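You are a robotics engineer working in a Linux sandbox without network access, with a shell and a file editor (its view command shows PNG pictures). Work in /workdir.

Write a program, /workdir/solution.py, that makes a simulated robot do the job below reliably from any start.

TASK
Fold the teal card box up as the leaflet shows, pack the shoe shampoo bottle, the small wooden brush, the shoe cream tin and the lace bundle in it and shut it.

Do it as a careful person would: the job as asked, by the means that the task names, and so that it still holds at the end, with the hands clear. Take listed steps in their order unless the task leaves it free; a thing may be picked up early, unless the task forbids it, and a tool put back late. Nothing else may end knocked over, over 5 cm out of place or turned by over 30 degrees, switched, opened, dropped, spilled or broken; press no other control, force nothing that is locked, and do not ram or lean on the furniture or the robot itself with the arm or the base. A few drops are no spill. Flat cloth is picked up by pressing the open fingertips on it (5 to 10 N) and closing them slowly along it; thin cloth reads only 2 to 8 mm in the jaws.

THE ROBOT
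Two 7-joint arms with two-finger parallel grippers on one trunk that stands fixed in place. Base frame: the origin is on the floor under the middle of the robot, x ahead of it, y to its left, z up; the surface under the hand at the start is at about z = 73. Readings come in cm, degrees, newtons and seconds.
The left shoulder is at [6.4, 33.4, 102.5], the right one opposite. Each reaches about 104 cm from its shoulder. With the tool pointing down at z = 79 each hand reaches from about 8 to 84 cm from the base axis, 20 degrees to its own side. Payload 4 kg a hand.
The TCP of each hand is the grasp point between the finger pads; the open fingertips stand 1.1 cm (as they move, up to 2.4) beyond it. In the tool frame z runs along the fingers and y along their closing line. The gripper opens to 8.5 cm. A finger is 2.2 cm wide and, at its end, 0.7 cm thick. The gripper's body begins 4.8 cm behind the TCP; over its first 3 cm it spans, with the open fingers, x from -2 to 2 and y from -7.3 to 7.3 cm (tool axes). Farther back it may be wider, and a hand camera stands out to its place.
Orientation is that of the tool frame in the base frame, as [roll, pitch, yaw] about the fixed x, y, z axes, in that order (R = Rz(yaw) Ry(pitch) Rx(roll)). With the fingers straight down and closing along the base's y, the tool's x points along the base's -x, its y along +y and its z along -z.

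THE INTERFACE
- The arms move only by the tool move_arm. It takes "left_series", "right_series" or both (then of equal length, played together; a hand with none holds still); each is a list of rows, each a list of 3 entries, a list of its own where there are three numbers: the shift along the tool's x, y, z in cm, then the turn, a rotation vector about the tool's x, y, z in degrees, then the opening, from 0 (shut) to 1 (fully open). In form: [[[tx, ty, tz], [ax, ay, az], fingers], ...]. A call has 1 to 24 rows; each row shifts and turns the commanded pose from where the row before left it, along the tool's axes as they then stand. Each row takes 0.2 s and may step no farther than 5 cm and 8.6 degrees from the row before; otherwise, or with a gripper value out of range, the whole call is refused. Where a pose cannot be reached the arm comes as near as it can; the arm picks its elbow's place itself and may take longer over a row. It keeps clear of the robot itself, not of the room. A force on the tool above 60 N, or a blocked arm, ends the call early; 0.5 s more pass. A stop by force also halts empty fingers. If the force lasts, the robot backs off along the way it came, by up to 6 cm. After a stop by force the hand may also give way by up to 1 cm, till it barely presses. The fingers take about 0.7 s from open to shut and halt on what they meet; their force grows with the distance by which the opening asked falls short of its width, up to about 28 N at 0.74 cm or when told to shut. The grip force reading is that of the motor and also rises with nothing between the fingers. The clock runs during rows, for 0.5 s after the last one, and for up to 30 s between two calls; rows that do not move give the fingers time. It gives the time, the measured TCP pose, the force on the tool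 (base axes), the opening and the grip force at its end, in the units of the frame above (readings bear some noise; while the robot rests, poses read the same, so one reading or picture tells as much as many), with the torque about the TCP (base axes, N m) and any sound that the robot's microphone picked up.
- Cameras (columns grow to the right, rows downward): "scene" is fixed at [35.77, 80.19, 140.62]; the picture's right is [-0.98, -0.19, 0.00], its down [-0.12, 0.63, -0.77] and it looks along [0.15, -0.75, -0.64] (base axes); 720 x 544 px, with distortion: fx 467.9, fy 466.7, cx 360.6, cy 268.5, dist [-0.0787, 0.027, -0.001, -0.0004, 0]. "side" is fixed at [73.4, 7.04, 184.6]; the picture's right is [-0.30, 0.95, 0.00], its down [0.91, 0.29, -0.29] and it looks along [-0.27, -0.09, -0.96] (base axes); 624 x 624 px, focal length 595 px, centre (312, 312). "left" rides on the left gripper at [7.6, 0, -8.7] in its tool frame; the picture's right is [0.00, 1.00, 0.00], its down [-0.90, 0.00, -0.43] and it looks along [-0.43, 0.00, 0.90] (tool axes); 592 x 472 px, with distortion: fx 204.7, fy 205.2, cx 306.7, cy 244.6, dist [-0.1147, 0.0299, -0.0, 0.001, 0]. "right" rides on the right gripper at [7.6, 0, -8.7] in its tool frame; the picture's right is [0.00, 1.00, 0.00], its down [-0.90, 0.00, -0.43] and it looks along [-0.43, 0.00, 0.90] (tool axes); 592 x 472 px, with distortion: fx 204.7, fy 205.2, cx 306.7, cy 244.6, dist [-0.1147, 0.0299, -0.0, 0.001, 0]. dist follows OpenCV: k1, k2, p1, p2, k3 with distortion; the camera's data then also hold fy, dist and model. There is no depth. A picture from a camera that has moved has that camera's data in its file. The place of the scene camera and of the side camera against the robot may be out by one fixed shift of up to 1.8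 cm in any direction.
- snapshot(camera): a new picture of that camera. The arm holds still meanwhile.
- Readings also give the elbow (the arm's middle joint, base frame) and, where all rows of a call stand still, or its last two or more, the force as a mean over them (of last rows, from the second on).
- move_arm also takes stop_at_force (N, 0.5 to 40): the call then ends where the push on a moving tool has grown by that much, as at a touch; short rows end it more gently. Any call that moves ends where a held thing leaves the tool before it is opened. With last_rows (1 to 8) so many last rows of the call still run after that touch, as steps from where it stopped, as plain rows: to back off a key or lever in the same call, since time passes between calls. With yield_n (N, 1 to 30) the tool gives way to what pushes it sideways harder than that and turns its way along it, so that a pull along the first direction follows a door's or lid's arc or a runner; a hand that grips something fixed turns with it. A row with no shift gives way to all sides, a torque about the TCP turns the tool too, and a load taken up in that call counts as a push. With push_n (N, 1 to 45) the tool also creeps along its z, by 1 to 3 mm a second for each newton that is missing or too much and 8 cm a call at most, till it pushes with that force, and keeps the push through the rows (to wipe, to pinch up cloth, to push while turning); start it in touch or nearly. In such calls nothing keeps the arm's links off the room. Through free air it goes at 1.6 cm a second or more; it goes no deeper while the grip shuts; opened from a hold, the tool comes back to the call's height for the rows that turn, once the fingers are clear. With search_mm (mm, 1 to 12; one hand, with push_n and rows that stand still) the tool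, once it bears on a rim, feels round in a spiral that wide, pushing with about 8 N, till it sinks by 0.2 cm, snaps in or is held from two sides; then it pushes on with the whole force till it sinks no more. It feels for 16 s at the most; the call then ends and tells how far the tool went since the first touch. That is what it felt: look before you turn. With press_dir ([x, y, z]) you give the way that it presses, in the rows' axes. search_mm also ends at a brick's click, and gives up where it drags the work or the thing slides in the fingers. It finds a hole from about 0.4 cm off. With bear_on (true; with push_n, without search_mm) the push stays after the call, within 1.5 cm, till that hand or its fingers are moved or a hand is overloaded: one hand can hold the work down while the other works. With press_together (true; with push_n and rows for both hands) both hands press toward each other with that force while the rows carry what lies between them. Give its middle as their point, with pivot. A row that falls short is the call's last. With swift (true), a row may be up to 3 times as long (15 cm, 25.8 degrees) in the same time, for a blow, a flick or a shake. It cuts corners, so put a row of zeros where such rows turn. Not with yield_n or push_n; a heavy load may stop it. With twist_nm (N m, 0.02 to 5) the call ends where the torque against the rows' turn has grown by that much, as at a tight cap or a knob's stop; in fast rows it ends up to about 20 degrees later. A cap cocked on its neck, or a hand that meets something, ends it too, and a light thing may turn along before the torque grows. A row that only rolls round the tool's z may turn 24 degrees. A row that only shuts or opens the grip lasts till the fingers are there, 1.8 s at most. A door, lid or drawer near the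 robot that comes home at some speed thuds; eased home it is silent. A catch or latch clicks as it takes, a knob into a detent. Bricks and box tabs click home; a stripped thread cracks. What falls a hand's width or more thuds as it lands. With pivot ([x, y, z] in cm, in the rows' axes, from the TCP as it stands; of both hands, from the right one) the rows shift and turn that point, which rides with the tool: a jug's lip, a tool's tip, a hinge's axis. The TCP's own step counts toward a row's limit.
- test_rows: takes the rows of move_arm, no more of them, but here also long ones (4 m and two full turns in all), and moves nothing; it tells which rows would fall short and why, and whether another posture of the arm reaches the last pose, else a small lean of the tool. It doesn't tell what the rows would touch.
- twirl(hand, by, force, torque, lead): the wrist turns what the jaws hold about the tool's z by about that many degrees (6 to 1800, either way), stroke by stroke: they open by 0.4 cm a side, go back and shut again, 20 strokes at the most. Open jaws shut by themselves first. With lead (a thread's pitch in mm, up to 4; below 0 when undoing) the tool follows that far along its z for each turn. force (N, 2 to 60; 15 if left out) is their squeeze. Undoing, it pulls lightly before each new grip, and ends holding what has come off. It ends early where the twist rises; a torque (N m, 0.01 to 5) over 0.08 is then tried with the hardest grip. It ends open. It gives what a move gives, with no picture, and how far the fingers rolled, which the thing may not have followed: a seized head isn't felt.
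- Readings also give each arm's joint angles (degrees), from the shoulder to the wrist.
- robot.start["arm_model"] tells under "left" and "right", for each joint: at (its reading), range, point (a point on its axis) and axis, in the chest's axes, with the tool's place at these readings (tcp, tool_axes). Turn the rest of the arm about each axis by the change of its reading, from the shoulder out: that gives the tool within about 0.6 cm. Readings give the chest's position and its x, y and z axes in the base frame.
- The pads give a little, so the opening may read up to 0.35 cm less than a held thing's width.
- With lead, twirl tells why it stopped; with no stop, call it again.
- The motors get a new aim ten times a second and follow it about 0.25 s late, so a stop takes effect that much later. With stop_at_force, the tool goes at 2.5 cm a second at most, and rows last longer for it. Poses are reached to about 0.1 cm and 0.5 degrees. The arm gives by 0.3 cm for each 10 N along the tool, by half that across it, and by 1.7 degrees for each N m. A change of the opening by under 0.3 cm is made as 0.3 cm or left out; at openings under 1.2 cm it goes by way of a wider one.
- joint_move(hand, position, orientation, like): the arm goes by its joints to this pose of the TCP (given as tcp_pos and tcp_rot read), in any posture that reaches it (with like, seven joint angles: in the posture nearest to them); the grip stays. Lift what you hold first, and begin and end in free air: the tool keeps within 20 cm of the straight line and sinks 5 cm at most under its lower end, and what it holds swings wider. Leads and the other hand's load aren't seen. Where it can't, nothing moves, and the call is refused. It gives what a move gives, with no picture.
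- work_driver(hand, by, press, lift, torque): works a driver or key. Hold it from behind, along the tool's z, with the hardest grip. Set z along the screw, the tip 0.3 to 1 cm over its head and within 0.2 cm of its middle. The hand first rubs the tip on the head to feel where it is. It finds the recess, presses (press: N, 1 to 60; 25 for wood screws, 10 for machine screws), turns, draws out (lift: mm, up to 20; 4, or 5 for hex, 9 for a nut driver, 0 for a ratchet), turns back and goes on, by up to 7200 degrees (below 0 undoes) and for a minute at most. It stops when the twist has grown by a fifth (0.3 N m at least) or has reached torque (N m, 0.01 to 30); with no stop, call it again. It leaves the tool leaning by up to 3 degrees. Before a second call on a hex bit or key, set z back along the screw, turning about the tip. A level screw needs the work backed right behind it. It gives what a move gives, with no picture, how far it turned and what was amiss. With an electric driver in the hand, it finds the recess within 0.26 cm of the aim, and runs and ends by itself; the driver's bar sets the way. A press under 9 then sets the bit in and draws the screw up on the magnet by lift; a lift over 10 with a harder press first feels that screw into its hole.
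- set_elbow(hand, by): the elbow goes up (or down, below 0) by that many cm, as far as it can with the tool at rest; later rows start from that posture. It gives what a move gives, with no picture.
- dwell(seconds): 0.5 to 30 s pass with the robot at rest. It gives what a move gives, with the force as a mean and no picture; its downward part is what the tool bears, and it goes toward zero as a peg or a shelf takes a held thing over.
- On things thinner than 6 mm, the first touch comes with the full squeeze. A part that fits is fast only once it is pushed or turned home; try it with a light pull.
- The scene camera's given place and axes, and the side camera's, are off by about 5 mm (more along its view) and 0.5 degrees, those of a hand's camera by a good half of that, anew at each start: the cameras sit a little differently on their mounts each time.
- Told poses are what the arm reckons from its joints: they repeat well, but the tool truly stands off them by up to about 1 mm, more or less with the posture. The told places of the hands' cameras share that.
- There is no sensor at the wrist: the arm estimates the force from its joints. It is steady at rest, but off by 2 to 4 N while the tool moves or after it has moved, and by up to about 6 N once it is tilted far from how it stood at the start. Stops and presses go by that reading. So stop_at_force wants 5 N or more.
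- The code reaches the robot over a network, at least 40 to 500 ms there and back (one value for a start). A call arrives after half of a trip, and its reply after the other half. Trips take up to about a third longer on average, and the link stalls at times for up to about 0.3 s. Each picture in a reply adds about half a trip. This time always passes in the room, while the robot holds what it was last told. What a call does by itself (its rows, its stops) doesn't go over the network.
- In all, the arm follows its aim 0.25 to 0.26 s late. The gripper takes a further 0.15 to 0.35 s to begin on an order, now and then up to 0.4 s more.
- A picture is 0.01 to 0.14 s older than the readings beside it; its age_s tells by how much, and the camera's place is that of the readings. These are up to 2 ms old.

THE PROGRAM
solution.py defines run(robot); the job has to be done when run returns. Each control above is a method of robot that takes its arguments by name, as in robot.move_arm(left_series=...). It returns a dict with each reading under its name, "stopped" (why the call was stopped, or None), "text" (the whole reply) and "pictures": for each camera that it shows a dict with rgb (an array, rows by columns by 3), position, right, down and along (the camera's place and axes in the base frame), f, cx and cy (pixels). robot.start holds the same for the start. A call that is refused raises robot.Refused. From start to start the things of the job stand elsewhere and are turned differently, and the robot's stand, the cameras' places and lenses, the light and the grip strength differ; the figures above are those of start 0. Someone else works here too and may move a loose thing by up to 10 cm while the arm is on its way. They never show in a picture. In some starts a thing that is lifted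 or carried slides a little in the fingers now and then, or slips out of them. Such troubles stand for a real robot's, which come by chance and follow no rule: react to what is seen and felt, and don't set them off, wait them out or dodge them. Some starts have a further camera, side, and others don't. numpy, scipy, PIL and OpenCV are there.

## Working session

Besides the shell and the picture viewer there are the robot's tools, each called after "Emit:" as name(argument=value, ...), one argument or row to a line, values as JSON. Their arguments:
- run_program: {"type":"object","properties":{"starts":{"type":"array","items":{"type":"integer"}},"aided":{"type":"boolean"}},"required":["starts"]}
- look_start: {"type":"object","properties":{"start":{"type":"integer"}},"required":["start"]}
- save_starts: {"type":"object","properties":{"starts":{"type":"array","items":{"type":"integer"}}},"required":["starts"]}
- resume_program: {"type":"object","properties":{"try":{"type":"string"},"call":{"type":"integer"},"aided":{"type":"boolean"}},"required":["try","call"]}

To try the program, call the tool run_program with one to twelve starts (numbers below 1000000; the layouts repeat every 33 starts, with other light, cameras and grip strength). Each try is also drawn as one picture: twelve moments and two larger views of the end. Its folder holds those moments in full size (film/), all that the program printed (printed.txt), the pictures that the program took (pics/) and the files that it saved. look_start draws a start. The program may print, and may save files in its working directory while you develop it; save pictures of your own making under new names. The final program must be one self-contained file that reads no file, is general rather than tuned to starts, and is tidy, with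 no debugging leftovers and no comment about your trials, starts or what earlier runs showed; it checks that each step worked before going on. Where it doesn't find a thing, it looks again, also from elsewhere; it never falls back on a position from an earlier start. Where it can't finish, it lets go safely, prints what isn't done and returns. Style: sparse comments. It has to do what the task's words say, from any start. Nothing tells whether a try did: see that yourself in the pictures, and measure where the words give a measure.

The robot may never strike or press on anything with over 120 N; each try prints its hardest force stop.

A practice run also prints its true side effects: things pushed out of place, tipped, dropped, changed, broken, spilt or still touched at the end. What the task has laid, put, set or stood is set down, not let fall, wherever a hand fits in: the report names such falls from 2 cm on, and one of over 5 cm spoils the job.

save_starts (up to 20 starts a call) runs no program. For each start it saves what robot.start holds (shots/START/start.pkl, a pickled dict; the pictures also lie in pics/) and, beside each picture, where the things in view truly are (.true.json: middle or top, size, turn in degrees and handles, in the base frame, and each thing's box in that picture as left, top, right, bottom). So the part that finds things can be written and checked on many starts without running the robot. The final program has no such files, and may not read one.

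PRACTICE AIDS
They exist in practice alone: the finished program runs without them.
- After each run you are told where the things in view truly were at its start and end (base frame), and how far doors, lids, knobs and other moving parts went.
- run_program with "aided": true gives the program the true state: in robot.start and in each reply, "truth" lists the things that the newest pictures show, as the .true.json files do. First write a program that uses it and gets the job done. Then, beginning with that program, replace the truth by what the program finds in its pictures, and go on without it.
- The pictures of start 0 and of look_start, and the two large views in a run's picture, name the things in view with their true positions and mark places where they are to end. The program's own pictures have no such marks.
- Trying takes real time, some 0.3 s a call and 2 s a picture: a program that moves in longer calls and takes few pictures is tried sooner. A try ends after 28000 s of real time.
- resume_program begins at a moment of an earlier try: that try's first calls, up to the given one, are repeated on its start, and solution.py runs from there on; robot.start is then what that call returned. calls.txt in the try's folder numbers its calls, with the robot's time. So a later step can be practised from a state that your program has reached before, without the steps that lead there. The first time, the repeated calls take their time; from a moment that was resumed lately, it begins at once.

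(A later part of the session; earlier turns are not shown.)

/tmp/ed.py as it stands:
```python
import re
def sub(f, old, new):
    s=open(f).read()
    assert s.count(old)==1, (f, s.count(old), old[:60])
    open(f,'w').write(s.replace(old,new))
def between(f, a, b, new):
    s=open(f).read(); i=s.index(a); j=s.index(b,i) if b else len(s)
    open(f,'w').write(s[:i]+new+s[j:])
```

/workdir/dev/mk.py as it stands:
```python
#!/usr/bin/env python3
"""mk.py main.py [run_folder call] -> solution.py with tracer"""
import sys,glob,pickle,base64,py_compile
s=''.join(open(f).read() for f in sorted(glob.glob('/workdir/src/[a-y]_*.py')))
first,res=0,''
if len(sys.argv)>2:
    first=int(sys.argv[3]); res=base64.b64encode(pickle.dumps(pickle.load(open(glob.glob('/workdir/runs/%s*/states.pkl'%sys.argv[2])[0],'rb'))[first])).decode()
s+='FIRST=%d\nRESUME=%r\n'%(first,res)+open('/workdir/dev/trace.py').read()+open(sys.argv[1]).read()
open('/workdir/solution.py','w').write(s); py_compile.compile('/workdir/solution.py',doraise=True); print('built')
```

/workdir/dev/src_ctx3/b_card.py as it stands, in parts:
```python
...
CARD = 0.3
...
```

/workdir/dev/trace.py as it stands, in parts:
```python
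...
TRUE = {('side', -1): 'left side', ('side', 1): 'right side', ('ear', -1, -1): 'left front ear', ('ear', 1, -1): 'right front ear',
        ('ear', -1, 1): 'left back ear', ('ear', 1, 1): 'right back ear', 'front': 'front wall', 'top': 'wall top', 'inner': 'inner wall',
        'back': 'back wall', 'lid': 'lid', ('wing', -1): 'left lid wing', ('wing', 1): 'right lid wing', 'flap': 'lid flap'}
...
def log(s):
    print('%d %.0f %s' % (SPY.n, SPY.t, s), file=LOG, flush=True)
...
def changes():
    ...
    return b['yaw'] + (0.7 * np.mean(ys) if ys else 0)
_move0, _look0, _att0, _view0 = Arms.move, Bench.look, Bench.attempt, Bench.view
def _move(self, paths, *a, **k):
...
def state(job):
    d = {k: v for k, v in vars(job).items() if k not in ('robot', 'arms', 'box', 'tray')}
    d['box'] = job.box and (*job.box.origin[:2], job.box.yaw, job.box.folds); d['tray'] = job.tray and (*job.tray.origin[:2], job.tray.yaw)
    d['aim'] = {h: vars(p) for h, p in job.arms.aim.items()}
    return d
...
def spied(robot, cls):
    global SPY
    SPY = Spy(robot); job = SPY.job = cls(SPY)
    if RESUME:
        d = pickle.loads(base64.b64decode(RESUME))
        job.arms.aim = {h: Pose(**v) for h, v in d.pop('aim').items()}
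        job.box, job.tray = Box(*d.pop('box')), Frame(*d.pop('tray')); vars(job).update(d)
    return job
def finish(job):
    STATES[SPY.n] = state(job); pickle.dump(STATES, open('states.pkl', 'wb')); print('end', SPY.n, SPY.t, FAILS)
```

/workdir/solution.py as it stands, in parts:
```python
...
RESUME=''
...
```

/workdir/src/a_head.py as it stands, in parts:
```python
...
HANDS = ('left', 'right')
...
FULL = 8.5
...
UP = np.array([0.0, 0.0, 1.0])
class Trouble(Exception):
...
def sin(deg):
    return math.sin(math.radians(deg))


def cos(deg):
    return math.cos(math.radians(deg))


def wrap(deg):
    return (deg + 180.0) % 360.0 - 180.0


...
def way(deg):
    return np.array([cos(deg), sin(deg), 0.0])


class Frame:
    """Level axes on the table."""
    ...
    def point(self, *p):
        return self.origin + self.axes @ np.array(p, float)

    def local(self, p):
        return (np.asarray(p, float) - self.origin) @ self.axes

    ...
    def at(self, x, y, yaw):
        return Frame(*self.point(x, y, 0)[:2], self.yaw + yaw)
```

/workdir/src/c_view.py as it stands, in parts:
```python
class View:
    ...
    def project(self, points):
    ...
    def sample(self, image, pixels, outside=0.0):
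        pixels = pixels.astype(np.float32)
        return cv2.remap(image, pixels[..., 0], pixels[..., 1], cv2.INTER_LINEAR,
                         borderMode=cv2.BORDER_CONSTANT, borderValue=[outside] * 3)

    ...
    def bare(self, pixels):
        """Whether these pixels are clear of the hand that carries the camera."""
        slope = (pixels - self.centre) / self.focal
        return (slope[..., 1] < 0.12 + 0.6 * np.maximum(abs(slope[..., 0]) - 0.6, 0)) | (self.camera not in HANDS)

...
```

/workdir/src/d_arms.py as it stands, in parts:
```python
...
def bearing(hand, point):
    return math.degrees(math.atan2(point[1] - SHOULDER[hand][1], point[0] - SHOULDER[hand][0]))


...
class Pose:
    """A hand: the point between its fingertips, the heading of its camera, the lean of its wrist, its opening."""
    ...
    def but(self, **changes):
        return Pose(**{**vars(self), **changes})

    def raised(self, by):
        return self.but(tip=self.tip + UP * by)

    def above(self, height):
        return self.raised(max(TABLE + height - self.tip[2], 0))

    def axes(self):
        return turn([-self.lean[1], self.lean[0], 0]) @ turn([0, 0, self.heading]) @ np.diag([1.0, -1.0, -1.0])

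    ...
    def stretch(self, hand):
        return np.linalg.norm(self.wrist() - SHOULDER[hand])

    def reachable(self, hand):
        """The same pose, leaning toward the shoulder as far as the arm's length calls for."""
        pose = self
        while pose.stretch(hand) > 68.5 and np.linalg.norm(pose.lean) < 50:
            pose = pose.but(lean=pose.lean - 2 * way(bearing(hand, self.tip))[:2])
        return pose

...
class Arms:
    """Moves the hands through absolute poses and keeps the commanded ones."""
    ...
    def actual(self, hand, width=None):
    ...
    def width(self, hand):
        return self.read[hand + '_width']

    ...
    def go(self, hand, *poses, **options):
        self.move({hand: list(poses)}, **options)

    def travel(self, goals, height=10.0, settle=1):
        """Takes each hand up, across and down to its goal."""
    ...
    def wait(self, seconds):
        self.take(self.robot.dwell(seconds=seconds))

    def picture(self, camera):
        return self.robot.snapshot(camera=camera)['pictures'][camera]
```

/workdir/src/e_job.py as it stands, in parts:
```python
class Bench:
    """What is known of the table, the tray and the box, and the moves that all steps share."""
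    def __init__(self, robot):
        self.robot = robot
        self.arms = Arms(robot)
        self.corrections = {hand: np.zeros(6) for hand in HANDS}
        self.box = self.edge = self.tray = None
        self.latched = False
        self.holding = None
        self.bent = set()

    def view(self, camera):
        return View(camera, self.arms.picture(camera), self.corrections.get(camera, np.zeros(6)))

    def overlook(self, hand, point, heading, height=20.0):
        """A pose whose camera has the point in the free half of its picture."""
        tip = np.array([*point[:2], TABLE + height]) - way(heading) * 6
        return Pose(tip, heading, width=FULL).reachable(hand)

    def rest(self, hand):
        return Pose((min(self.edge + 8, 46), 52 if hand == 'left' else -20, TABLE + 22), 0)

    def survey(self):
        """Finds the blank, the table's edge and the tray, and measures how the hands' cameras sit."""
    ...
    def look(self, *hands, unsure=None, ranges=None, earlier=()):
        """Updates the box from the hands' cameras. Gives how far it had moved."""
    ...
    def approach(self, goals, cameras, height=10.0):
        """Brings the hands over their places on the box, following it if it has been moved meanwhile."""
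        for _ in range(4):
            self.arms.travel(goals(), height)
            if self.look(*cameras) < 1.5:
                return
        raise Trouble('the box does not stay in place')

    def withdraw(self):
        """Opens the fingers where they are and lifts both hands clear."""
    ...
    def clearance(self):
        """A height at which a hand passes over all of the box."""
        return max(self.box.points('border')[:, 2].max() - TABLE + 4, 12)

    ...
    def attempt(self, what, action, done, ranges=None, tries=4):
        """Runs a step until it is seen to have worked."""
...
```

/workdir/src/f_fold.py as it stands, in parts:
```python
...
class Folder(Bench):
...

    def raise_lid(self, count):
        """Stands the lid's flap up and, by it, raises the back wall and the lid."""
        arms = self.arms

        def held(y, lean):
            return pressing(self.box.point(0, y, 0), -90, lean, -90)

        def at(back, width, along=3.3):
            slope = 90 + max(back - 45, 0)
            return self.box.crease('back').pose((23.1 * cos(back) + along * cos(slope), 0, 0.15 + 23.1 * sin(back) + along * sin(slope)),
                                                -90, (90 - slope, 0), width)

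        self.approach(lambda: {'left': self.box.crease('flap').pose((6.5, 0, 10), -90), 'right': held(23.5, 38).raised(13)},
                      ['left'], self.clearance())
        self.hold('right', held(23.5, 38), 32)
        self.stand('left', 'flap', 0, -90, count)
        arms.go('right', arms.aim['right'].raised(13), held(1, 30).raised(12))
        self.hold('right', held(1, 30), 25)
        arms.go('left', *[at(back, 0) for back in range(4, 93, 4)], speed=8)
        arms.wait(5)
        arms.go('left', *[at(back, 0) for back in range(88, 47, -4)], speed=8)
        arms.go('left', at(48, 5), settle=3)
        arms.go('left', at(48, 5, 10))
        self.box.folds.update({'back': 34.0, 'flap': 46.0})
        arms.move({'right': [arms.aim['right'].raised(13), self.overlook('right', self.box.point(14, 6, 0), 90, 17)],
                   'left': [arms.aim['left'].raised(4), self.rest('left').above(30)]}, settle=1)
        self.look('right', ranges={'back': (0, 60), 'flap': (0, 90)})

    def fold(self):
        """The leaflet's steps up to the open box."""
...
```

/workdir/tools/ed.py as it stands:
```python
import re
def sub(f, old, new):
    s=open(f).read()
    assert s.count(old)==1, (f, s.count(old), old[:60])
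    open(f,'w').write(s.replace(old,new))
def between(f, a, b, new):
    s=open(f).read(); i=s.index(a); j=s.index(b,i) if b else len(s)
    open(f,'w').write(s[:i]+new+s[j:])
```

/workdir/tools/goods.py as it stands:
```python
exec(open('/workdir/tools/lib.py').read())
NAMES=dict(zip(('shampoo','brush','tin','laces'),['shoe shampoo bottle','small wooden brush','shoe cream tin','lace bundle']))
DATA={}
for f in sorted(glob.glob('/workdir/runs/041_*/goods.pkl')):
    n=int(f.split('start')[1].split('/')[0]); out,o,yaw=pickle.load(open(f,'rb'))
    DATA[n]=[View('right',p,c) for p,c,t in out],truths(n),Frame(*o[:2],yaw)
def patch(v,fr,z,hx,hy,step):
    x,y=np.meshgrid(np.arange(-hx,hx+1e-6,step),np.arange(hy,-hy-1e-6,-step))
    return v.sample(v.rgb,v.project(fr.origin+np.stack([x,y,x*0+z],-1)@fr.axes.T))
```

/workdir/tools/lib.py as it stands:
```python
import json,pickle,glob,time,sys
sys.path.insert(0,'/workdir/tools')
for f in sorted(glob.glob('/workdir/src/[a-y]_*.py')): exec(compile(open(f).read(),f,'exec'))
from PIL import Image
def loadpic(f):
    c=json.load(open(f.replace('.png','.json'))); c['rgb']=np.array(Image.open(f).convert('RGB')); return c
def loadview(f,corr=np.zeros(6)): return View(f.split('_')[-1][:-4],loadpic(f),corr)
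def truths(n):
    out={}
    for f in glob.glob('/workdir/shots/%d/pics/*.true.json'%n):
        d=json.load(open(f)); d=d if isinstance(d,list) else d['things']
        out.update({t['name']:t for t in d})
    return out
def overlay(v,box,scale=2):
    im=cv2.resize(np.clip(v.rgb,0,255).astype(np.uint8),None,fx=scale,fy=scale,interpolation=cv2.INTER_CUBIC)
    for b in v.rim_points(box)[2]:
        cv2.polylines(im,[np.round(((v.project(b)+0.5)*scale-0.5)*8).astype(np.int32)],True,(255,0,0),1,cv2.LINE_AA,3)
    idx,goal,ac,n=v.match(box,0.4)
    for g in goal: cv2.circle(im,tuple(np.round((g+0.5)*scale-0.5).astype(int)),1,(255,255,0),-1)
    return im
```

```bash
cd /workdir; cat > src/c_view2.py <<'E'
class Good:
    """One of the goods: its size, its place in the box, and the steps in colour across its outline.

    A step is (feature, inner patch, outer patch), a patch is (x from, x to, y from, y to) in one quarter of the top.
    """

    def __init__(self, name, size, place, lean, steps, least):
        self.name, self.place, self.lean, self.least = name, place, lean, least
        self.length, self.width, self.height = size
        self.steps = steps


GOODS = (
    Good('shoe shampoo bottle', (11.0, 3.8, 2.1), (-5.6, -1.4), 12, (
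        ('yellow', (2.7, 3.5, 0, 1.6), (3.5, 4.3, 0, 1.6)), ('yellow', (0, 3.2, 1.3, 1.9), (0, 3.2, 1.9, 2.5))), 0.25),
    Good('small wooden brush', (9.0, 3.2, 2.3), (5.8, -1.8), -12, (
        ('wood', (3.3, 4.3, 0, 0.8), (4.5, 5.3, 0, 0.8)), ('wood', (0, 1.8, 0.6, 1.4), (0, 1.8, 1.6, 2.4)),
        ('wood', (1.8, 3.4, 0.5, 1.3), (1.8, 3.4, 1.5, 2.3))), 0.3),
    Good('lace bundle', (8.4, 2.8, 1.8), (0.2, -2.8), 0, (
        ('tan', (0.6, 1.6, 0, 1.2), (1.6, 2.6, 0, 1.2)), ('tan', (0, 1.4, 0, 1.2), (2.6, 3.8, 0, 0.8)),
        ('cord', (1.7, 3.3, 0.3, 1.3), (1.7, 3.3, 1.5, 2.3)), ('wood', (0, 1.4, 0.6, 1.4), (0, 1.4, 1.6, 2.4))), 0.3),
    Good('shoe cream tin', (5.4, 5.4, 2.0), (0.0, 5.0), 0, (
        ('blue', (1.7, 2.5, 0, 0.8), (2.5, 3.3, 0, 0.8)), ('blue', (0, 0.8, 1.7, 2.5), (0, 0.8, 2.5, 3.3)),
        ('blue', (1.1, 1.7, 1.1, 1.7), (1.9, 2.5, 1.9, 2.5))), 0.25))


def colour_features(rgb):
    red, green, blue = np.moveaxis(rgb, 2, 0)
    warm = (red - blue) / (red + blue + 20)
    light = np.log(red + green + blue + 20)
    yellow = np.clip((2 * green - red - blue) / (2 * green + red + blue + 20) / 0.12 - 0.15, 0, 1) * (warm > 0.2)
    tan = np.clip(warm / 0.24, 0, 1.7) * (1 - yellow)
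    return {'yellow': yellow, 'tan': tan, 'wood': tan + 0.6 * light,
            'cord': light + 5 * abs(light - cv2.blur(light, (3, 3))) - 0.5 * abs(warm) / 0.24,
            'blue': np.clip((blue - green) / (blue + green + 20) / 0.18, 0, 1) * (warm < -0.06)}


def find_good(view, good, near, radius, base):
    """Axes on a good that lies on a surface at height base, within radius of a point, or None."""
    def best(middle, yaw, radius, step):
        span = np.arange(-round((radius + 5.6) / step), round((radius + 5.6) / step) + 1) * step
        x, y = np.meshgrid(span, span)
        frame = Frame(*middle[:2], yaw)
        pixels = view.project(np.stack([x, y, np.full(x.shape, base + good.height - 0.2)], -1) @ frame.axes.T + frame.origin)
        features = colour_features(view.sample(view.rgb, pixels))
        shown = view.sample(np.ones_like(view.teal), pixels) * view.bare(pixels)

        def mean(image, patch, sx, sy):
            size = [max(round((patch[i + 1] - patch[i]) / step), 1) for i in (0, 2)]
            shift = [sign * (patch[i] + patch[i + 1]) / 2 / step + 0.5 * (1 - n % 2)
                     for i, sign, n in zip((0, 2), (sx, sy), size)]
            return cv2.warpAffine(cv2.blur(image, size), np.c_[np.eye(2), shift], image.shape,
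                                  flags=cv2.INTER_LINEAR | cv2.WARP_INVERSE_MAP)

        steps = np.array([mean(features[name], inner, sx, sy) - mean(features[name], outer, sx, sy)
                          for name, inner, outer in good.steps for sx in (1, -1) for sy in (1, -1)])
        whole = cv2.blur(shown, (round(good.length * 0.8 / step), round(good.width / step))) > 0.9
        score = (0.6 * steps.mean(0) + 0.4 * steps.min(0)) * whole * (np.hypot(x, y) <= radius)
        return score.max(), *frame.point(x.flat[score.argmax()], y.flat[score.argmax()], 0)[:2], yaw

    round_top = good.length == good.width
    _, *middle, yaw = max(best(near, yaw, radius, 0.25) for yaw in range(0, 45 if round_top else 180, 10))
    score, *place = max(best(middle, yaw + d, 0.6, 0.1) for d in range(-8, 9, 2))
    found = Frame(*place)
    found.score = score
    return found if score > good.least else None


E
cat > /tmp/a.py <<'E'
exec(open('/workdir/tools/goods.py').read())
t0=time.time()
for g,k in zip(GOODS,NAMES):
    R={0:[],1:[]}; F=[]; least=g.least; g.least=-9
    for n,(vs,T,tray) in DATA.items():
        t=T[g.name]; fr=Frame(*t['centre'][:2],t['yaw'])
        if k=='shampoo': fr=fr.at(-1,0,0)
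        near=min(vs[1:],key=lambda v:np.linalg.norm(v.position[:2]-fr.origin[:2]))
        for i,v in enumerate((vs[0],near)):
            f=find_good(v,g,tray.origin,24 if i==0 else 14,0.4); R[i].append((*fr.local(f.origin)[:2],wrap(2*(f.yaw-fr.yaw))/2,f.score))
        v=vs[0]; keep=v.rgb.copy()
        m=np.zeros(v.teal.shape,np.uint8); cv2.fillPoly(m,[v.project(np.array([fr.point(a*(g.length/2+.5),b*(g.width/2+.9),1.6) for a,b in ((1,1),(1,-1),(-1,-1),(-1,1))])).astype(np.int32)],1)
        v.rgb[m>0]=v.sample(v.rgb,v.project(tray.point(0,5.3,.4)[None,None]))[0,0]
        F.append(find_good(v,g,tray.origin,30,0.4).score); v.rgb=keep
    for i in R:
        a=np.array(R[i]); print(k,i,'mean',a.mean(0).round(2),'maxabs',abs(a[:,:3]).max(0).round(2),'min score %.2f'%a[:,3].min())
    print('  false',np.round(F,2))
print(time.time()-t0)
E
python3 /tmp/a.py
```

```text
shampoo 0 mean [ 0.03 -0.06  0.    0.52] maxabs [0.21 0.19 3.  ] min score 0.35
shampoo 1 mean [ 0.04  0.01 -0.17  0.66] maxabs [0.21 0.19 1.  ] min score 0.53
  false [0.   0.   0.   0.   0.   0.   0.   0.01 0.03 0.   0.   0.  ]
brush 0 mean [ 0.07 -0.04 -0.17  1.  ] maxabs [0.27 0.19 1.  ] min score 0.86
brush 1 mean [ 0.06  0.01 -0.33  1.01] maxabs [0.24 0.19 2.  ] min score 0.93
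  false [0.67 0.72 0.69 0.6  0.66 0.73 0.61 0.56 0.78 0.61 0.68 0.76]
tin 0 mean [-1.06  2.35  6.17  0.63] maxabs [12.9 29.1 84. ] min score 0.51
tin 1 mean [ 0.05 -0.08  0.    0.69] maxabs [0.24 0.21 5.  ] min score 0.55
  false [0.43 0.44 0.51 0.47 0.38 0.51 0.47 0.47 0.42 0.52 0.54 0.52]
laces 0 mean [ 6.000e-02 -1.000e-02  1.883e+01  7.700e-01] maxabs [ 0.3   0.16 89.  ] min score 0.49
laces 1 mean [ 0.04  0.03 -3.67  0.82] maxabs [ 0.17  0.16 87.  ] min score 0.45
  false [0.   0.   0.01 0.05 0.   0.   0.   0.   0.   0.02 0.   0.  ]
34.86190152168274
```

```bash
cd /workdir; sed -i 's/0.6 \* steps.mean(0) + 0.4 \* steps.min(0)/0.15 * steps.mean(0) + 0.85 * steps.min(0)/' src/c_view2.py
sed -i "s/for g,k in zip(GOODS,NAMES):/for g,k in zip(GOODS,('shampoo','brush','laces','tin')):/" /tmp/a.py; cp /tmp/a.py tools/goodtest.py; python3 /tmp/a.py
```

```text
shampoo 0 mean [ 0.02 -0.02  0.17  0.41] maxabs [0.21 0.19 3.  ] min score 0.20
shampoo 1 mean [0.04 0.01 0.   0.6 ] maxabs [0.21 0.19 2.  ] min score 0.40
  false [0.   0.   0.   0.   0.   0.   0.   0.01 0.02 0.   0.   0.  ]
brush 0 mean [ 0.1  -0.01 -0.33  0.96] maxabs [0.27 0.19 2.  ] min score 0.83
brush 1 mean [ 0.06 -0.04 -0.17  0.96] maxabs [0.28 0.19 2.  ] min score 0.87
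  false [0.17 0.17 0.17 0.2  0.15 0.18 0.12 0.13 0.2  0.17 0.17 0.2 ]
laces 0 mean [ 0.07 -0.15 -1.17  0.44] maxabs [0.3  0.32 6.  ] min score 0.31
laces 1 mean [ 0.09 -0.1  -1.17  0.51] maxabs [0.26 0.43 5.  ] min score 0.35
  false [0.1  0.11 0.12 0.1  0.12 0.11 0.09 0.1  0.1  0.09 0.12 0.12]
tin 0 mean [0.06 0.   8.5  0.72] maxabs [ 0.3   0.16 88.  ] min score 0.43
tin 1 mean [ 0.02  0.03 -0.17  0.78] maxabs [ 0.23  0.15 87.  ] min score 0.38
  false [0.   0.   0.   0.02 0.   0.   0.   0.   0.   0.01 0.   0.  ]
33.95494508743286
```

```bash
cd /workdir; cat > /tmp/b.py <<'E'
exec(open('/workdir/tools/ed.py').read())
f='src/c_view2.py'
sub(f,"(0, 3.2, 1.9, 2.5))), 0.25)","(0, 3.2, 1.9, 2.5))), 0.08)")
sub(f,"(1.8, 3.4, 1.5, 2.3))), 0.3)","(1.8, 3.4, 1.5, 2.3))), 0.26)")
sub(f,"(0, 1.4, 1.6, 2.4))), 0.3)","(0, 1.4, 1.6, 2.4))), 0.19)")
sub(f,"(1.9, 2.5, 1.9, 2.5))), 0.25)","(1.9, 2.5, 1.9, 2.5))), 0.12)")
sub(f,"def best(middle, yaw, radius, step):","def best(middle, yaw, radius, step, strict=0.85):")
sub(f,"(0.15 * steps.mean(0) + 0.85 * steps.min(0))","((1 - strict) * steps.mean(0) + strict * steps.min(0))")
sub(f,'''    score, *place = max(best(middle, yaw + d, 0.6, 0.1) for d in range(-8, 9, 2))
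    found = Frame(*place)
''','''    score, *middle, yaw = max(best(middle, yaw + d, 0.5, 0.1) for d in (-6, -3, 0, 3, 6))
    found = Frame(*max(best(middle, yaw + d, 0.5, 0.1, 0.1) for d in range(-6, 7, 2))[1:])
''')
f='src/d_arms.py'
sub(f,"def reachable(self, hand):","def reachable(self, hand, limit=68.5):")
sub(f,"pose.stretch(hand) > 68.5","pose.stretch(hand) > limit")
sub('src/e_job.py',"        self.bent = set()\n","        self.bent = set()\n        self.goods = {}\n")
sub('src/f_fold.py',"'left': [arms.aim['left'].raised(4), self.rest('left').above(30)]}","'left': [arms.aim['left'].raised(4), self.watch()]}")
sub('src/f_fold.py',"self.look('right', ranges={'back': (0, 60), 'flap': (0, 90)})","self.look(*HANDS, ranges={'back': (0, 60), 'flap': (0, 90)})")
sub('src/f_fold.py',"    def raise_lid(",'''    def watch(self):
        """Where the left hand waits over the open lid, with the box in its picture."""
        return self.box.pose((-7, 30, 27), 0, width=FULL)

    def raise_lid(''')
E
python3 /tmp/b.py; cat > src/g_pack.py <<'E'
class Packer(Folder):
    """Packing the goods and shutting the lid."""

    def base(self, point):
        """The height of the surface under a point."""
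        if (abs(self.tray.local(point)[:2]) < (13.75, 6.25)).all():
            return 0.4
        return CARD if (abs(self.box.local(point)[:2]) < (10, 9)).all() else 0.0

    def spot(self, goods, near, radius):
        """Notes where the right hand's camera sees these goods."""
        view = self.view('right')
        for good in goods:
            self.goods[good.name] = find_good(view, good, near, radius, self.base(near))

    def seek(self, good):
        """Looks for a good on the tray, in the box and on the table round them."""
        tray, box = self.tray.origin, self.box.origin
        places = [(tray, self.tray.yaw + 90), (box, 90)]
        places += [(middle + (x, 0, 0), 0) for middle in ((tray + box) / 2, tray, box) for x in (0, -14, 14)]
        for point, heading in places:
            self.arms.travel({'right': self.overlook('right', point, self.outward(point, heading), 21)}, 14)
            self.spot([g for g in GOODS if g is good or not self.goods.get(g.name)], point, 24)
            if self.goods[good.name]:
                return
        raise Trouble(f'the {good.name} is nowhere to be seen')

    @staticmethod
    def outward(point, heading):
        """This heading or its opposite, whichever points away from the right shoulder."""
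        away = bearing('right', point)
        return away + wrap(2 * (heading - away)) / 2

    def packed(self, good):
        place = self.goods.get(good.name)
        return bool(place) and all((abs(self.box.local(place.point(end * (good.length / 2 - 1), 0, 0))[:2]) < (9.3, 8.2)).all()
                                   for end in (1, -1))

    def pick(self, good):
        """Grips a good across its width. Gives the hand's lean along it."""
        arms = self.arms
        wide = good.width + 1.5

        def grip(z, width):
            place = self.goods[good.name]
            round_top = good.length == good.width
            heading = bearing('right', place.origin) if round_top else self.outward(place.origin, place.yaw)
            pose = Pose(place.point(0, 0, self.base(place.origin) + 0.7 + z), heading, width=width).reachable('right', 70.5)
            return pose.raised(0.9 * sin(abs(pose.lean @ way(heading + 90)[:2])))

        for _ in range(5):
            if not self.goods.get(good.name):
                self.seek(good)
            before, hover = self.goods[good.name].origin, grip(10, wide)
            arms.travel({'right': hover.but(tip=hover.tip - way(hover.heading) * 3).reachable('right', 70.5)}, 11)
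            self.spot([good], before, 13)
            if self.goods[good.name] and np.linalg.norm(self.goods[good.name].origin - before) < 2:
                break
        else:
            raise Trouble(f'the {good.name} does not stay in place')
        arms.go('right', grip(6, wide), grip(2.4, wide), settle=1)
        arms.go('right', grip(0, wide), stop_at_force=14)
        arms.go('right', grip(0, good.width - 0.8), settle=4)
        self.check_grip(good)
        arms.loaded = True
        pitch = arms.aim['right'].lean @ way(arms.aim['right'].heading)[:2]
        arms.go('right', grip(2, good.width - 0.8), speed=10)
        return pitch

    def check_grip(self, good):
        if abs(self.arms.width('right') - good.width) > 0.5:
            raise Trouble(f'the {good.name} is not between the fingers')

    def pack(self, good, _):
        arms = self.arms
        tight = good.width - 0.8

        def over(z, width):
            x, y = good.place
            z += CARD + 0.7 * cos(good.lean) + good.width / 2 * sin(abs(good.lean))
            return self.box.pose((x + 0.7 * sin(good.lean), y, z), 90, (good.lean, pitch), width)

        try:
            arms.travel({'left': self.watch()}, 27, settle=0)
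            pitch = self.pick(good)
            arms.go('right', arms.aim['right'].above(9).reachable('right', 70.5), over(7.8, tight), settle=1)
            self.look('left')
            arms.go('right', over(7.8, tight), over(1.4, tight), speed=10, settle=1)
            self.check_grip(good)
            try:
                arms.go('right', over(-0.3, tight), stop_at_force=8)
            except Trouble:
                self.check_grip(good)
        finally:
            self.goods[good.name] = None
        arms.loaded = False
        down = arms.actual('right').but(width=good.width + 0.9)
        arms.go('right', down.raised(0.1), settle=3)
        arms.go('right', down.but(tip=down.tip - down.axes()[:, 2] * 8))
        self.count_packed([good])

    def count_packed(self, goods):
        self.arms.travel({'right': self.overlook('right', self.box.point(0, -1, 0), self.box.yaw + 90, 15)}, 9)
        self.spot(goods, self.box.origin, 14)

    def front_finger(self, r, z, lean):
        return self.box.crease('front').pose((r + 1.1 * cos(lean), 0, z - 1.1 * sin(lean)), 0, (lean, 0))

    def crease_lid(self):
        """With one finger, pushes the back wall upright and bends the lid over the box."""
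        arms, crease = self.arms, self.box.crease('back')

        def at(r, z):
            return crease.pose((r + 1.1, 0, z), 0)

        def lid(angle, along):
            return at(0.15 * cos(angle) - along * sin(angle), 5.96 + along * cos(angle) + 0.15 * sin(angle))

        arms.go('left', at(23.5, 24), at(23.5, 7))
        arms.go('left', *[at(23.1 * cos(back) + 0.15, 23.1 * sin(back) - 2.5) for back in range(25, 91, 5)],
                *[lid(angle, 14.6 - angle / 15) for angle in range(5, 61, 5)], speed=8)
        arms.wait(3)
        arms.go('left', *[lid(angle, 11) for angle in range(50, -1, -10)], at(12, 19), speed=8)
        self.box.folds.update({'back': 45.0, 'lid': 30.0})

    def shut(self, _):
        """The open left hand brings the lid down while a right finger steers the flap behind the front wall."""
        arms, finger = self.arms, self.front_finger

        def jaws(r, z, lean):
            return self.box.crease('back').pose((r - 4 * cos(lean), 0, z + 4 * sin(lean)), -90, (lean, 0), 8)

        arms.travel({'left': self.watch().above(self.clearance() + 2)}, self.clearance() + 2, settle=0)
        self.approach(lambda: {'right': finger(2, 13, 45)}, HANDS, 13)
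        arms.go('right', finger(2, 5, 45), finger(0.2, 5, 45))
        arms.go('left', self.box.crease('back').pose((21, 0, self.clearance() + 6), 0))
        if self.box.folds['lid'] < 20:
            self.crease_lid()
        else:
            arms.go('left', self.box.crease('back').pose((19, 0, 19), 0))
        arms.go('left', jaws(14, 12, 40), jaws(13, 5.5, 60))
        arms.go('left', jaws(4, 5.5, 60), jaws(1.5, 4.5, 60), jaws(0.15, 3.5, 55), jaws(0.15, 3.5, 43), speed=5, settle=1)
        self.box.folds.update({'back': 88.0, 'lid': 62.0})
        arms.go('right', finger(5, 5, 45), finger(6, 9, 8))
        arms.go('right', finger(2.3, 9.2, 8), finger(1.2, 8.3, 8), finger(0, 7.2, 8), finger(-1.3, 6.9, 8), speed=3, settle=1)
        for lean in (37, 31):
            arms.go('left', jaws(0.15, 3.5, lean), speed=3, settle=1)
        arms.go('right', finger(3, 7.5, 8), speed=4)
        arms.go('left', jaws(0.15, 3.5, 24), speed=3, settle=1)
        arms.go('left', jaws(2, 9, 24), jaws(6, 16, 24))
        arms.go('right', finger(3, 12, 0), finger(-4, 12, 0))
        arms.go('right', finger(-4, 5.9, 0), speed=5, settle=1)
        arms.wait(4)
        arms.go('right', finger(-4, 7, 0), speed=2)
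        self.box.folds.update({'back': 88.0, 'lid': 91.0, 'flap': 88.0})
        self.check_lid()

    def check_lid(self):
        """Looks at the lid from both sides, once it has had time to spring back."""
        self.arms.travel({'left': self.overlook('left', self.box.point(-14, 4, 0), -90, 19),
                          'right': self.overlook('right', self.box.point(14, -8, 0), 90, 19)}, 19)
        self.arms.wait(3)
        self.look(*HANDS, ranges={'lid': (30, 96), 'back': (36, 90)})

    def is_shut(self):
        return self.box.folds['back'] > 80 and self.box.folds['back'] + self.box.folds['lid'] > 174

    def fill(self):
        for _ in range(3):
            for good in GOODS:
                self.attempt(f'pack the {good.name}', partial(self.pack, good), partial(self.packed, good), tries=5)
            self.count_packed(GOODS)
            if all(map(self.packed, GOODS)):
                return
        raise Trouble('could not keep all goods in the box')

    def close(self):
        self.attempt('shut the lid', self.shut, self.is_shut, {'back': (12, 90), 'lid': (0, 96), 'flap': (20, 100)})

    def leave(self):
        self.withdraw()
        try:
            self.arms.travel({hand: self.rest(hand).above(30) for hand in HANDS}, 30)
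        except Trouble:
            pass


E
cat > dev/m2.py <<'E'


def run(robot):
    job = spied(robot, Packer)
    try:
        if not RESUME: job.survey()
        if job.box.folds['back'] < 20: job.fold()
        job.fill()
        job.close()
    except (Trouble, Enough) as e:
        print('GAVE UP', e)
    finish(job)
    job.leave(); job.arms.picture('scene'); log('END' + changes())
E
cat > /tmp/b.py <<'E'
exec(open('/workdir/tools/ed.py').read())
f='dev/trace.py'
sub(f,"not in ('robot', 'arms', 'box', 'tray')}","not in ('robot', 'arms', 'box', 'tray', 'goods')}\n    d['goods'] = {k: v and (*v.origin[:2], v.yaw) for k, v in job.goods.items()}")
sub(f,"        job.box, job.tray = Box","        job.goods = {k: v and Frame(*v) for k, v in d.pop('goods', {}).items()}\n        job.box, job.tray = Box")
sub(f,"Arms.move, Bench.look","""_spot0 = Packer.spot
def _spot(self, goods, near, radius):
    t0 = time.process_time(); _spot0(self, goods, near, radius); s = ''
    for g in goods:
        f, t = self.goods[g.name], SPY.now.get(g.name); s += ' ' + g.name.split()[-1]
        if f: s += ' sc%.2f' % f.score + (' in(%.1f %.1f)' % tuple(self.box.local(f.origin)[:2]) if self.packed(g) else '')
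        else: s += ' NONE'
        if t and f: s += ' err(%.1f %.1f %.0f)' % (*Frame(*t['centre'][:2], t['yaw']).local(f.origin)[:2], wrap(2 * (f.yaw - t['yaw'])) / 2)
        if t and (not f or t['tilt'] > 3): s += ' TRUE %s t%.0f' % (t['centre'], t['tilt'])
    log('SPOT' + s + ' cpu%.1f' % (time.process_time() - t0))
Packer.spot = _spot
Arms.move, Bench.look""")
E
python3 /tmp/b.py; python3 tools/goodtest.py | grep -v false; ls src; python3 dev/mk.py dev/m2.py
```

```text
shampoo 0 mean [ 0.03 -0.11 -0.08  0.4 ] maxabs [0.21 0.29 1.  ] min score 0.19
shampoo 1 mean [ 0.02 -0.04  0.    0.59] maxabs [0.2  0.19 1.  ] min score 0.40
brush 0 mean [ 0.06 -0.05 -0.25  0.96] maxabs [0.21 0.15 1.  ] min score 0.83
brush 1 mean [ 0.04  0.02 -0.08  0.95] maxabs [0.24 0.19 1.  ] min score 0.87
laces 0 mean [ 0.02 -0.07 -0.5   0.43] maxabs [0.21 0.22 3.  ] min score 0.31
laces 1 mean [ 0.01 -0.07  0.17  0.51] maxabs [0.21 0.21 1.  ] min score 0.36
tin 0 mean [ 0.04 -0.05  8.67  0.72] maxabs [ 0.18  0.15 84.  ] min score 0.43
tin 1 mean [  0.04   0.04 -18.08   0.78] maxabs [ 0.17  0.15 89.  ] min score 0.37
32.8994677066803
a_head.py
b_card.py
c_view.py
c_view2.py
d_arms.py
e_job.py
f_fold.py
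g_pack.py
builtTraceback (most recent call last):
  File "/tmp/b.py", line 5, in <module>
    sub(f,"Arms.move, Bench.look","""_spot0 = Packer.spot
    ~~~^^^^^^^^^^^^^^^^^^^^^^^^^^^^^^^^^^^^^^^^^^^^^^^^^^
    def _spot(self, goods, near, radius):
    ^^^^^^^^^^^^^^^^^^^^^^^^^^^^^^^^^^^^^
    ...<8 lines>...
    Packer.spot = _spot
    ^^^^^^^^^^^^^^^^^^^
    Arms.move, Bench.look""")
    ^^^^^^^^^^^^^^^^^^^^^^^^^
  File "<string>", line 4, in sub
AssertionError: ('dev/trace.py', 2, 'Arms.move, Bench.look')
```

```bash
cd /workdir; cat >> dev/trace.py <<'E'
_spot0 = Packer.spot
def _spot(self, goods, near, radius):
    t0 = time.process_time(); _spot0(self, goods, near, radius); s = ''
    for g in goods:
        f, t = self.goods[g.name], SPY.now.get(g.name); s += ' ' + g.name.split()[-1]
        if f: s += ' sc%.2f' % f.score + (' in(%.1f %.1f)' % tuple(self.box.local(f.origin)[:2]) if self.packed(g) else '')
        else: s += ' NONE'
        if t and f: s += ' err(%.1f %.1f %.0f)' % (*Frame(*t['centre'][:2], t['yaw']).local(f.origin)[:2], wrap(2 * (f.yaw - t['yaw'])) / 2)
        if t and (not f or t['tilt'] > 3): s += ' TRUE %s t%.0f' % (t['centre'], t['tilt'])
    log('SPOT' + s + ' cpu%.1f' % (time.process_time() - t0))
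Packer.spot = _spot
E
python3 dev/mk.py dev/m2.py
```

```text
built
```

Emit:
run_program(
  starts=[15,3],
  aided=true,
)

```text
start 15: the program ran to its end; ended at 461 s after 233 calls; force stops 0; side effects: none; picture: runs/042_start15/film.png
truly, at the start (base frame, cm): teal card box middle [43.3, 23.4, 73.1], turned 178.0 degrees; shoe shampoo bottle middle [57.2, -34.4, 74.4], turned -123.0 degrees; teal card box inside top [43.3, 23.2, 73.3], turned 178.0 degrees; small wooden brush middle [51.7, -30.7, 74.5], turned -128.0 degrees; shoe cream tin middle [45.9, -26.8, 74.4], turned -125.0 degrees; lace bundle middle [40.2, -22.9, 74.3], turned -121.0 degrees; cream goods tray middle [48.9, -28.8, 73.6], turned -125.0 degrees; teal card box back wall middle [42.8, 11.3, 73.1], turned to -0.0 degrees (shut 90.0, open 0.0); teal card box lid flap middle [41.9, -11.3, 73.1], turned to 0.0 degrees (shut 90.0, open 0.0); teal card box lid middle [42.4, -0.2, 73.1], turned to 0.0 degrees (shut 90.0, open 0.0); teal card box left back ear middle [55.9, 11.1, 73.1], turned to 0.0 degrees (shut 90.0, open 0.0); teal card box right back ear middle [29.8, 12.1, 73.1], turned to 0.0 degrees (shut 90.0, open 0.0); teal card box left lid wing middle [54.3, -1.1, 73.1], turned to 0.0 degrees (shut 90.0, open 0.0); teal card box left side middle [56.4, 22.8, 73.1], turned to 0.0 degrees (shut 90.0, open 0.0); teal card box right lid wing middle [30.4, -0.1, 73.1], turned to 0.0 degrees (shut 90.0, open 0.0); teal card box right side middle [30.3, 23.9, 73.1], turned to -0.0 degrees (shut 90.0, open 0.0)
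truly, at the end (base frame, cm): teal card box middle [58.2, 27.2, 73.2], turned 176.0 degrees; shoe shampoo bottle middle [57.2, -34.4, 74.4], turned -123.0 degrees; teal card box inside top [58.2, 27.0, 73.3], turned 176.0 degrees; small wooden brush middle [51.7, -30.7, 74.5], turned -128.0 degrees; shoe cream tin middle [45.9, -26.8, 74.4], turned -125.0 degrees; lace bundle middle [40.2, -22.9, 74.3], turned -121.0 degrees; cream goods tray middle [48.9, -28.8, 73.6], turned -125.0 degrees; teal card box right front ear middle [51.5, 36.7, 76.2], turned to 86.9 degrees (shut 90.0, open 0.0); teal card box inner wall middle [58.9, 37.5, 79.8], turned to 72.2 degrees (shut 90.0, open 0.0); teal card box wall top middle [59.1, 40.0, 78.1], turned to 26.7 degrees (shut 90.0, open 0.0); teal card box right side middle [47.9, 27.9, 76.1], turned to 87.8 degrees (shut 90.0, open 0.0); teal card box lid flap middle [55.7, -7.4, 73.2], turned to 0.0 degrees (shut 90.0, open 0.0); teal card box front wall middle [59.0, 38.1, 75.4], turned to 51.8 degrees (shut 90.0, open 0.0); teal card box right lid wing middle [44.5, 4.1, 73.2], turned to 0.1 degrees (shut 90.0, open 0.0); teal card box left front ear middle [66.1, 35.6, 76.2], turned to 87.9 degrees (shut 90.0, open 0.0); teal card box lid middle [56.5, 3.6, 73.1], turned to 0.0 degrees (shut 90.0, open 0.0)
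truly, parts that move: teal card box back wall turns from 90 (shut) to 0 (open) degrees: -0 at the start, -1.7 to 0.4 on the way, -0 at the end; teal card box lid flap turns from 90 (shut) to 0 (open) degrees: 0 at the start, 0 to 0 on the way, 0 at the end; teal card box lid turns from 90 (shut) to 0 (open) degrees: 0 at the start, 0 to 1.3 on the way, 0 at the end; teal card box left back ear turns from 90 (shut) to 0 (open) degrees: 0 at the start, -40.1 to 149.9 on the way, 83.3 at the end; teal card box right back ear turns from 90 (shut) to 0 (open) degrees: 0 at the start, -50.4 to 150.7 on the way, 84.7 at the end; teal card box left lid wing turns from 90 (shut) to 0 (open) degrees: 0 at the start, 0 to 0 on the way, 0 at the end; teal card box left side turns from 90 (shut) to 0 (open) degrees: 0 at the start, 0 to 149.7 on the way, 87.6 at the end; teal card box right lid wing turns from 90 (shut) to 0 (open) degrees: 0 at the start, 0 to 0.1 on the way, 0.1 at the end
fold a side up: the card slipped off the finger
fold a side up: the card slipped off the finger
fold a side up: the card slipped off the finger
lock the front wall: right hand out of reach, approached as far as the arm can: row 7 (row 7: the arm would meet the other arm; short by 3.2 cm and 6.0 degrees)
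GAVE UP lock the front wall
end 231 455.9 ['fold a side up', 'fold a side up', 'fold a side up', 'lock the front wall']

start 3: the program ran to its end; ended at 680 s after 363 calls; force stops 0; side effects: none; picture: runs/042_start3/film.png
truly, at the start (base frame, cm): teal card box middle [51.7, 17.7, 73.1], turned -28.0 degrees; shoe shampoo bottle middle [68.6, -30.9, 74.4], turned -90.0 degrees; teal card box inside top [51.8, 17.8, 73.3], turned -28.0 degrees; small wooden brush middle [62.0, -30.7, 74.5], turned -95.0 degrees; shoe cream tin middle [55.0, -30.4, 74.4], turned -92.0 degrees; lace bundle middle [48.1, -30.2, 74.3], turned -88.0 degrees; teal card box front wall middle [46.1, 7.0, 73.1], turned to -0.0 degrees (shut 90.0, open 0.0); cream goods tray middle [58.6, -30.6, 73.6], turned -92.0 degrees; teal card box right side middle [63.2, 11.6, 73.1], turned to 0.0 degrees (shut 90.0, open 0.0); teal card box wall top middle [44.6, 4.1, 73.1], turned to -0.0 degrees (shut 90.0, open 0.0); teal card box right front ear middle [57.8, 1.2, 73.1], turned to -0.0 degrees (shut 90.0, open 0.0); teal card box back wall middle [57.3, 28.4, 73.1], turned to -0.0 degrees (shut 90.0, open 0.0); teal card box left side middle [40.1, 23.8, 73.1], turned to 0.0 degrees (shut 90.0, open 0.0); teal card box inner wall middle [43.1, 1.3, 73.1], turned to 0.0 degrees (shut 90.0, open 0.0); teal card box left front ear middle [34.7, 13.3, 73.1], turned to -0.0 degrees (shut 90.0, open 0.0); teal card box right back ear middle [68.7, 22.0, 73.1], turned to 0.0 degrees (shut 90.0, open 0.0)
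truly, at the end (base frame, cm): teal card box middle [48.9, 4.6, 73.1], turned -2.0 degrees; shoe shampoo bottle middle [43.6, 2.7, 74.3], turned -92.0 degrees; teal card box inside top [48.9, 4.8, 73.3], turned -2.0 degrees; small wooden brush middle [54.9, 2.8, 74.4], turned -92.0 degrees; shoe cream tin middle [49.3, 10.0, 74.3], turned -8.0 degrees; lace bundle middle [49.3, 2.0, 74.2], turned -92.0 degrees; teal card box wall top middle [48.6, -4.2, 79.0], turned to 84.1 degrees (shut 90.0, open 0.0); teal card box left front ear middle [41.3, -3.9, 76.1], turned to 89.6 degrees (shut 90.0, open 0.0); teal card box front wall middle [48.6, -4.5, 76.1], turned to 89.5 degrees (shut 90.0, open 0.0); teal card box inner wall middle [48.6, -3.8, 76.2], turned to 95.1 degrees (shut 90.0, open 0.0); teal card box lid flap middle [48.6, -3.5, 76.2], turned to 89.5 degrees (shut 90.0, open 0.0); teal card box right front ear middle [55.8, -4.5, 76.1], turned to 89.6 degrees (shut 90.0, open 0.0); teal card box lid middle [48.9, 5.1, 78.8], turned to 90.7 degrees (shut 90.0, open 0.0); teal card box left lid wing middle [39.5, 5.1, 76.5], turned to 95.8 degrees (shut 90.0, open 0.0); teal card box left side middle [38.7, 5.0, 76.1], turned to 89.3 degrees (shut 90.0, open 0.0); cream goods tray middle [58.6, -30.6, 73.6], turned -92.0 degrees
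truly, parts that move: teal card box front wall turns from 90 (shut) to 0 (open) degrees: -0 at the start, -1.3 to 90.5 on the way, 89.5 at the end; teal card box right side turns from 90 (shut) to 0 (open) degrees: 0 at the start, 0 to 150.5 on the way, 89.3 at the end; teal card box wall top turns from 90 (shut) to 0 (open) degrees: -0 at the start, -0.8 to 86.8 on the way, 84.1 at the end; teal card box right front ear turns from 90 (shut) to 0 (open) degrees: -0 at the start, -43.7 to 150.5 on the way, 89.6 at the end; teal card box back wall turns from 90 (shut) to 0 (open) degrees: -0 at the start, -2 to 90.4 on the way, 90.1 at the end; teal card box left side turns from 90 (shut) to 0 (open) degrees: 0 at the start, 0 to 152.6 on the way, 89.3 at the end; teal card box inner wall turns from 90 (shut) to 0 (open) degrees: 0 at the start, 0 to 130.6 on the way, 95.1 at the end; teal card box left front ear turns from 90 (shut) to 0 (open) degrees: -0 at the start, -51.4 to 151.9 on the way, 89.6 at the end
end 361 675.2 []
```

```bash
cd /workdir; grep -E "==|LOOK|SPOT|!|END" runs/042_start3/trace.txt | sed -E 's/ (seen|db|sh) [0-9.]+//g; s/ cpu0\.[0-9]//' | cut -c1-170 | tail -62
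```

```text
87 142 LOOK fold_ear:1011 l wr 0.003 err 0.26 0.02 0.4 RS+4
96 163 LOOK fold_ear:1023 l wr 0.003 err 0.11 -0.06 0.1
96 163 == fold an ear in 0
98 168 LOOK fold_ear:1007 l wr 0.011 err 0.10 0.10 0.1 rfe-3
107 190 LOOK fold_ear:1023 l wr 0.004 err 0.11 0.07 0.1
107 190 == fold an ear in 0
109 195 LOOK fold_ear:1009 l wr 0.003 err 0.07 0.01 0.8
113 199 LOOK fold_ear:1011 l wr 0.003 err 0.08 0.02 0.8
122 220 LOOK fold_ear:1023 l wr 0.010 err -0.00 -0.02 0.2
122 220 == fold an ear in 0
124 225 LOOK fold_ear:1007 l wr 0.007 err 0.10 0.12 0.1
133 246 LOOK fold_ear:1023 l wr 0.010 err 0.03 0.08 0.3
133 246 == lock the front wall 0
135 251 LOOK roll_front:1044 r wr 0.002 err 0.02 -0.06 0.0
139 255 LOOK stand:922 r wr 0.002 err 0.04 -0.04 0.1
147 267 LOOK stand:926 r wr 0.002 err 0.08 -0.04 -0.0
162 301   ! stopped in row 5 (right hand): the held thing left the tool; the commanded pose is now the measured one
166 309   ! stopped in row 5 (right hand): the held thing left the tool; the commanded pose is now the measured one
170 319   ! heard: click, click
174 325 LOOK roll_front:1078 r wr 0.002 err 0.05 -0.15 -0.0 IW+3
174 325 == move the box beside the tray 0
177 332 LOOK slide:787 l wr 0.005 err 0.01 -0.08 0.1 IW+3
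183 340 LOOK slide:810 l wr 0.004 err -0.03 -0.10 0.0 lbe-3
183 340 == fold a lid wing up 0
185 344 LOOK fold_up:976 l wr 0.003 err 0.31 -0.07 0.1 RS-3 lbe-3
189 348 LOOK stand:922 l wr 0.003 err 0.27 -0.09 -0.1 RS-3 lbe-3
198 362 LOOK stand:926 l wr 0.003 err 0.26 -0.12 0.3 RS-3 lbe-3
209 386 LOOK fold_up:986 l wr 0.007 err 0.12 -0.08 0.1 lbe-3
209 386 == fold a lid wing up 0
211 388 LOOK fold_up:976 l wr 0.003 err -0.11 -0.11 0.1 lbe-3
215 392 LOOK stand:922 l wr 0.002 err -0.12 -0.17 0.1 lbe-3
223 406 LOOK stand:926 l wr 0.003 err -0.01 -0.09 0.2 lbe-3
234 430 LOOK fold_up:986 l wr 0.008 err -0.02 -0.18 0.2 lbe-3
234 430 == raise the lid 0
236 434 LOOK raise_lid:1115 l wr 0.003 err 0.05 -0.24 0.0 lbe-3
241 439 LOOK stand:922 l wr 0.002 err 0.22 -0.30 0.2 lbe-3
249 452 LOOK stand:926 l wr 0.005 err 0.05 -0.15 0.0 lbe-3
267 498 LOOK raise_lid:1129 l wr 0.003 err 0.00 -0.18 0.5 rbe-4
267 498 == pack the shoe shampoo bottle 0
270 504 SPOT bottle sc0.57 err(-1.0 0.0 0) brush sc1.07 err(0.2 -0.0 -1) bundle sc0.47 err(0.0 -0.0 -1) tin sc0.83 err(0.1 0.0 -58) cpu1.1
272 508 SPOT bottle sc0.74 err(-1.0 0.0 0)
278 517 LOOK pack:1237 l wr 0.025 err 0.14 0.01 0.3
280 521   ! stopped in row 1 (right hand): the force on the tool changed by as much as was asked; the commanded pose now lies on the row's line, as far along as the tool 
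284 526 SPOT bottle sc0.59 in(-5.4 -1.4) err(-0.9 0.1 1)
284 526 == pack the small wooden brush 0
287 530 SPOT brush sc1.02 err(0.2 0.1 -1)
293 541 LOOK pack:1237 l wr 0.049 err 0.18 -0.06 0.4 rbe-4
299 550 SPOT brush sc1.68 in(5.8 -1.8) err(0.1 -0.1 -1)
299 550 == pack the lace bundle 0
302 555 SPOT bundle sc0.53 err(0.0 0.0 0)
308 565 LOOK pack:1237 l wr 0.055 err 0.14 0.00 0.3 rbe-3
314 574 SPOT bundle sc0.92 in(0.3 -2.9) err(0.1 0.1 -1)
314 574 == pack the shoe cream tin 0
317 580 SPOT tin sc0.85 err(0.2 -0.2 -78)
323 590 LOOK pack:1237 l wr 0.045 err 0.11 0.07 0.1 rbe-3
325 594   ! stopped in row 1 (right hand): the force on the tool changed by as much as was asked; the commanded pose now lies on the row's line, as far along as the tool 
329 599 SPOT tin sc0.84 in(0.1 5.2) err(0.1 -0.1 16)
331 600 SPOT bottle sc0.58 in(-5.4 -1.4) err(-0.9 0.1 0) brush sc1.60 in(5.9 -2.0) err(0.1 -0.0 1) bundle sc0.96 in(0.3 -3.0) err(0.1 0.1 -1) tin sc0.84 in(0.1 5.2) err(0
331 600 == shut the lid 0
336 610 LOOK shut:1284 l wr 0.049 err 0.07 0.05 0.0
361 675 LOOK check_lid:1313 l wr 0.012 err 0.09 -0.17 -0.1 lbe-4 BW-5
363 680 END
```

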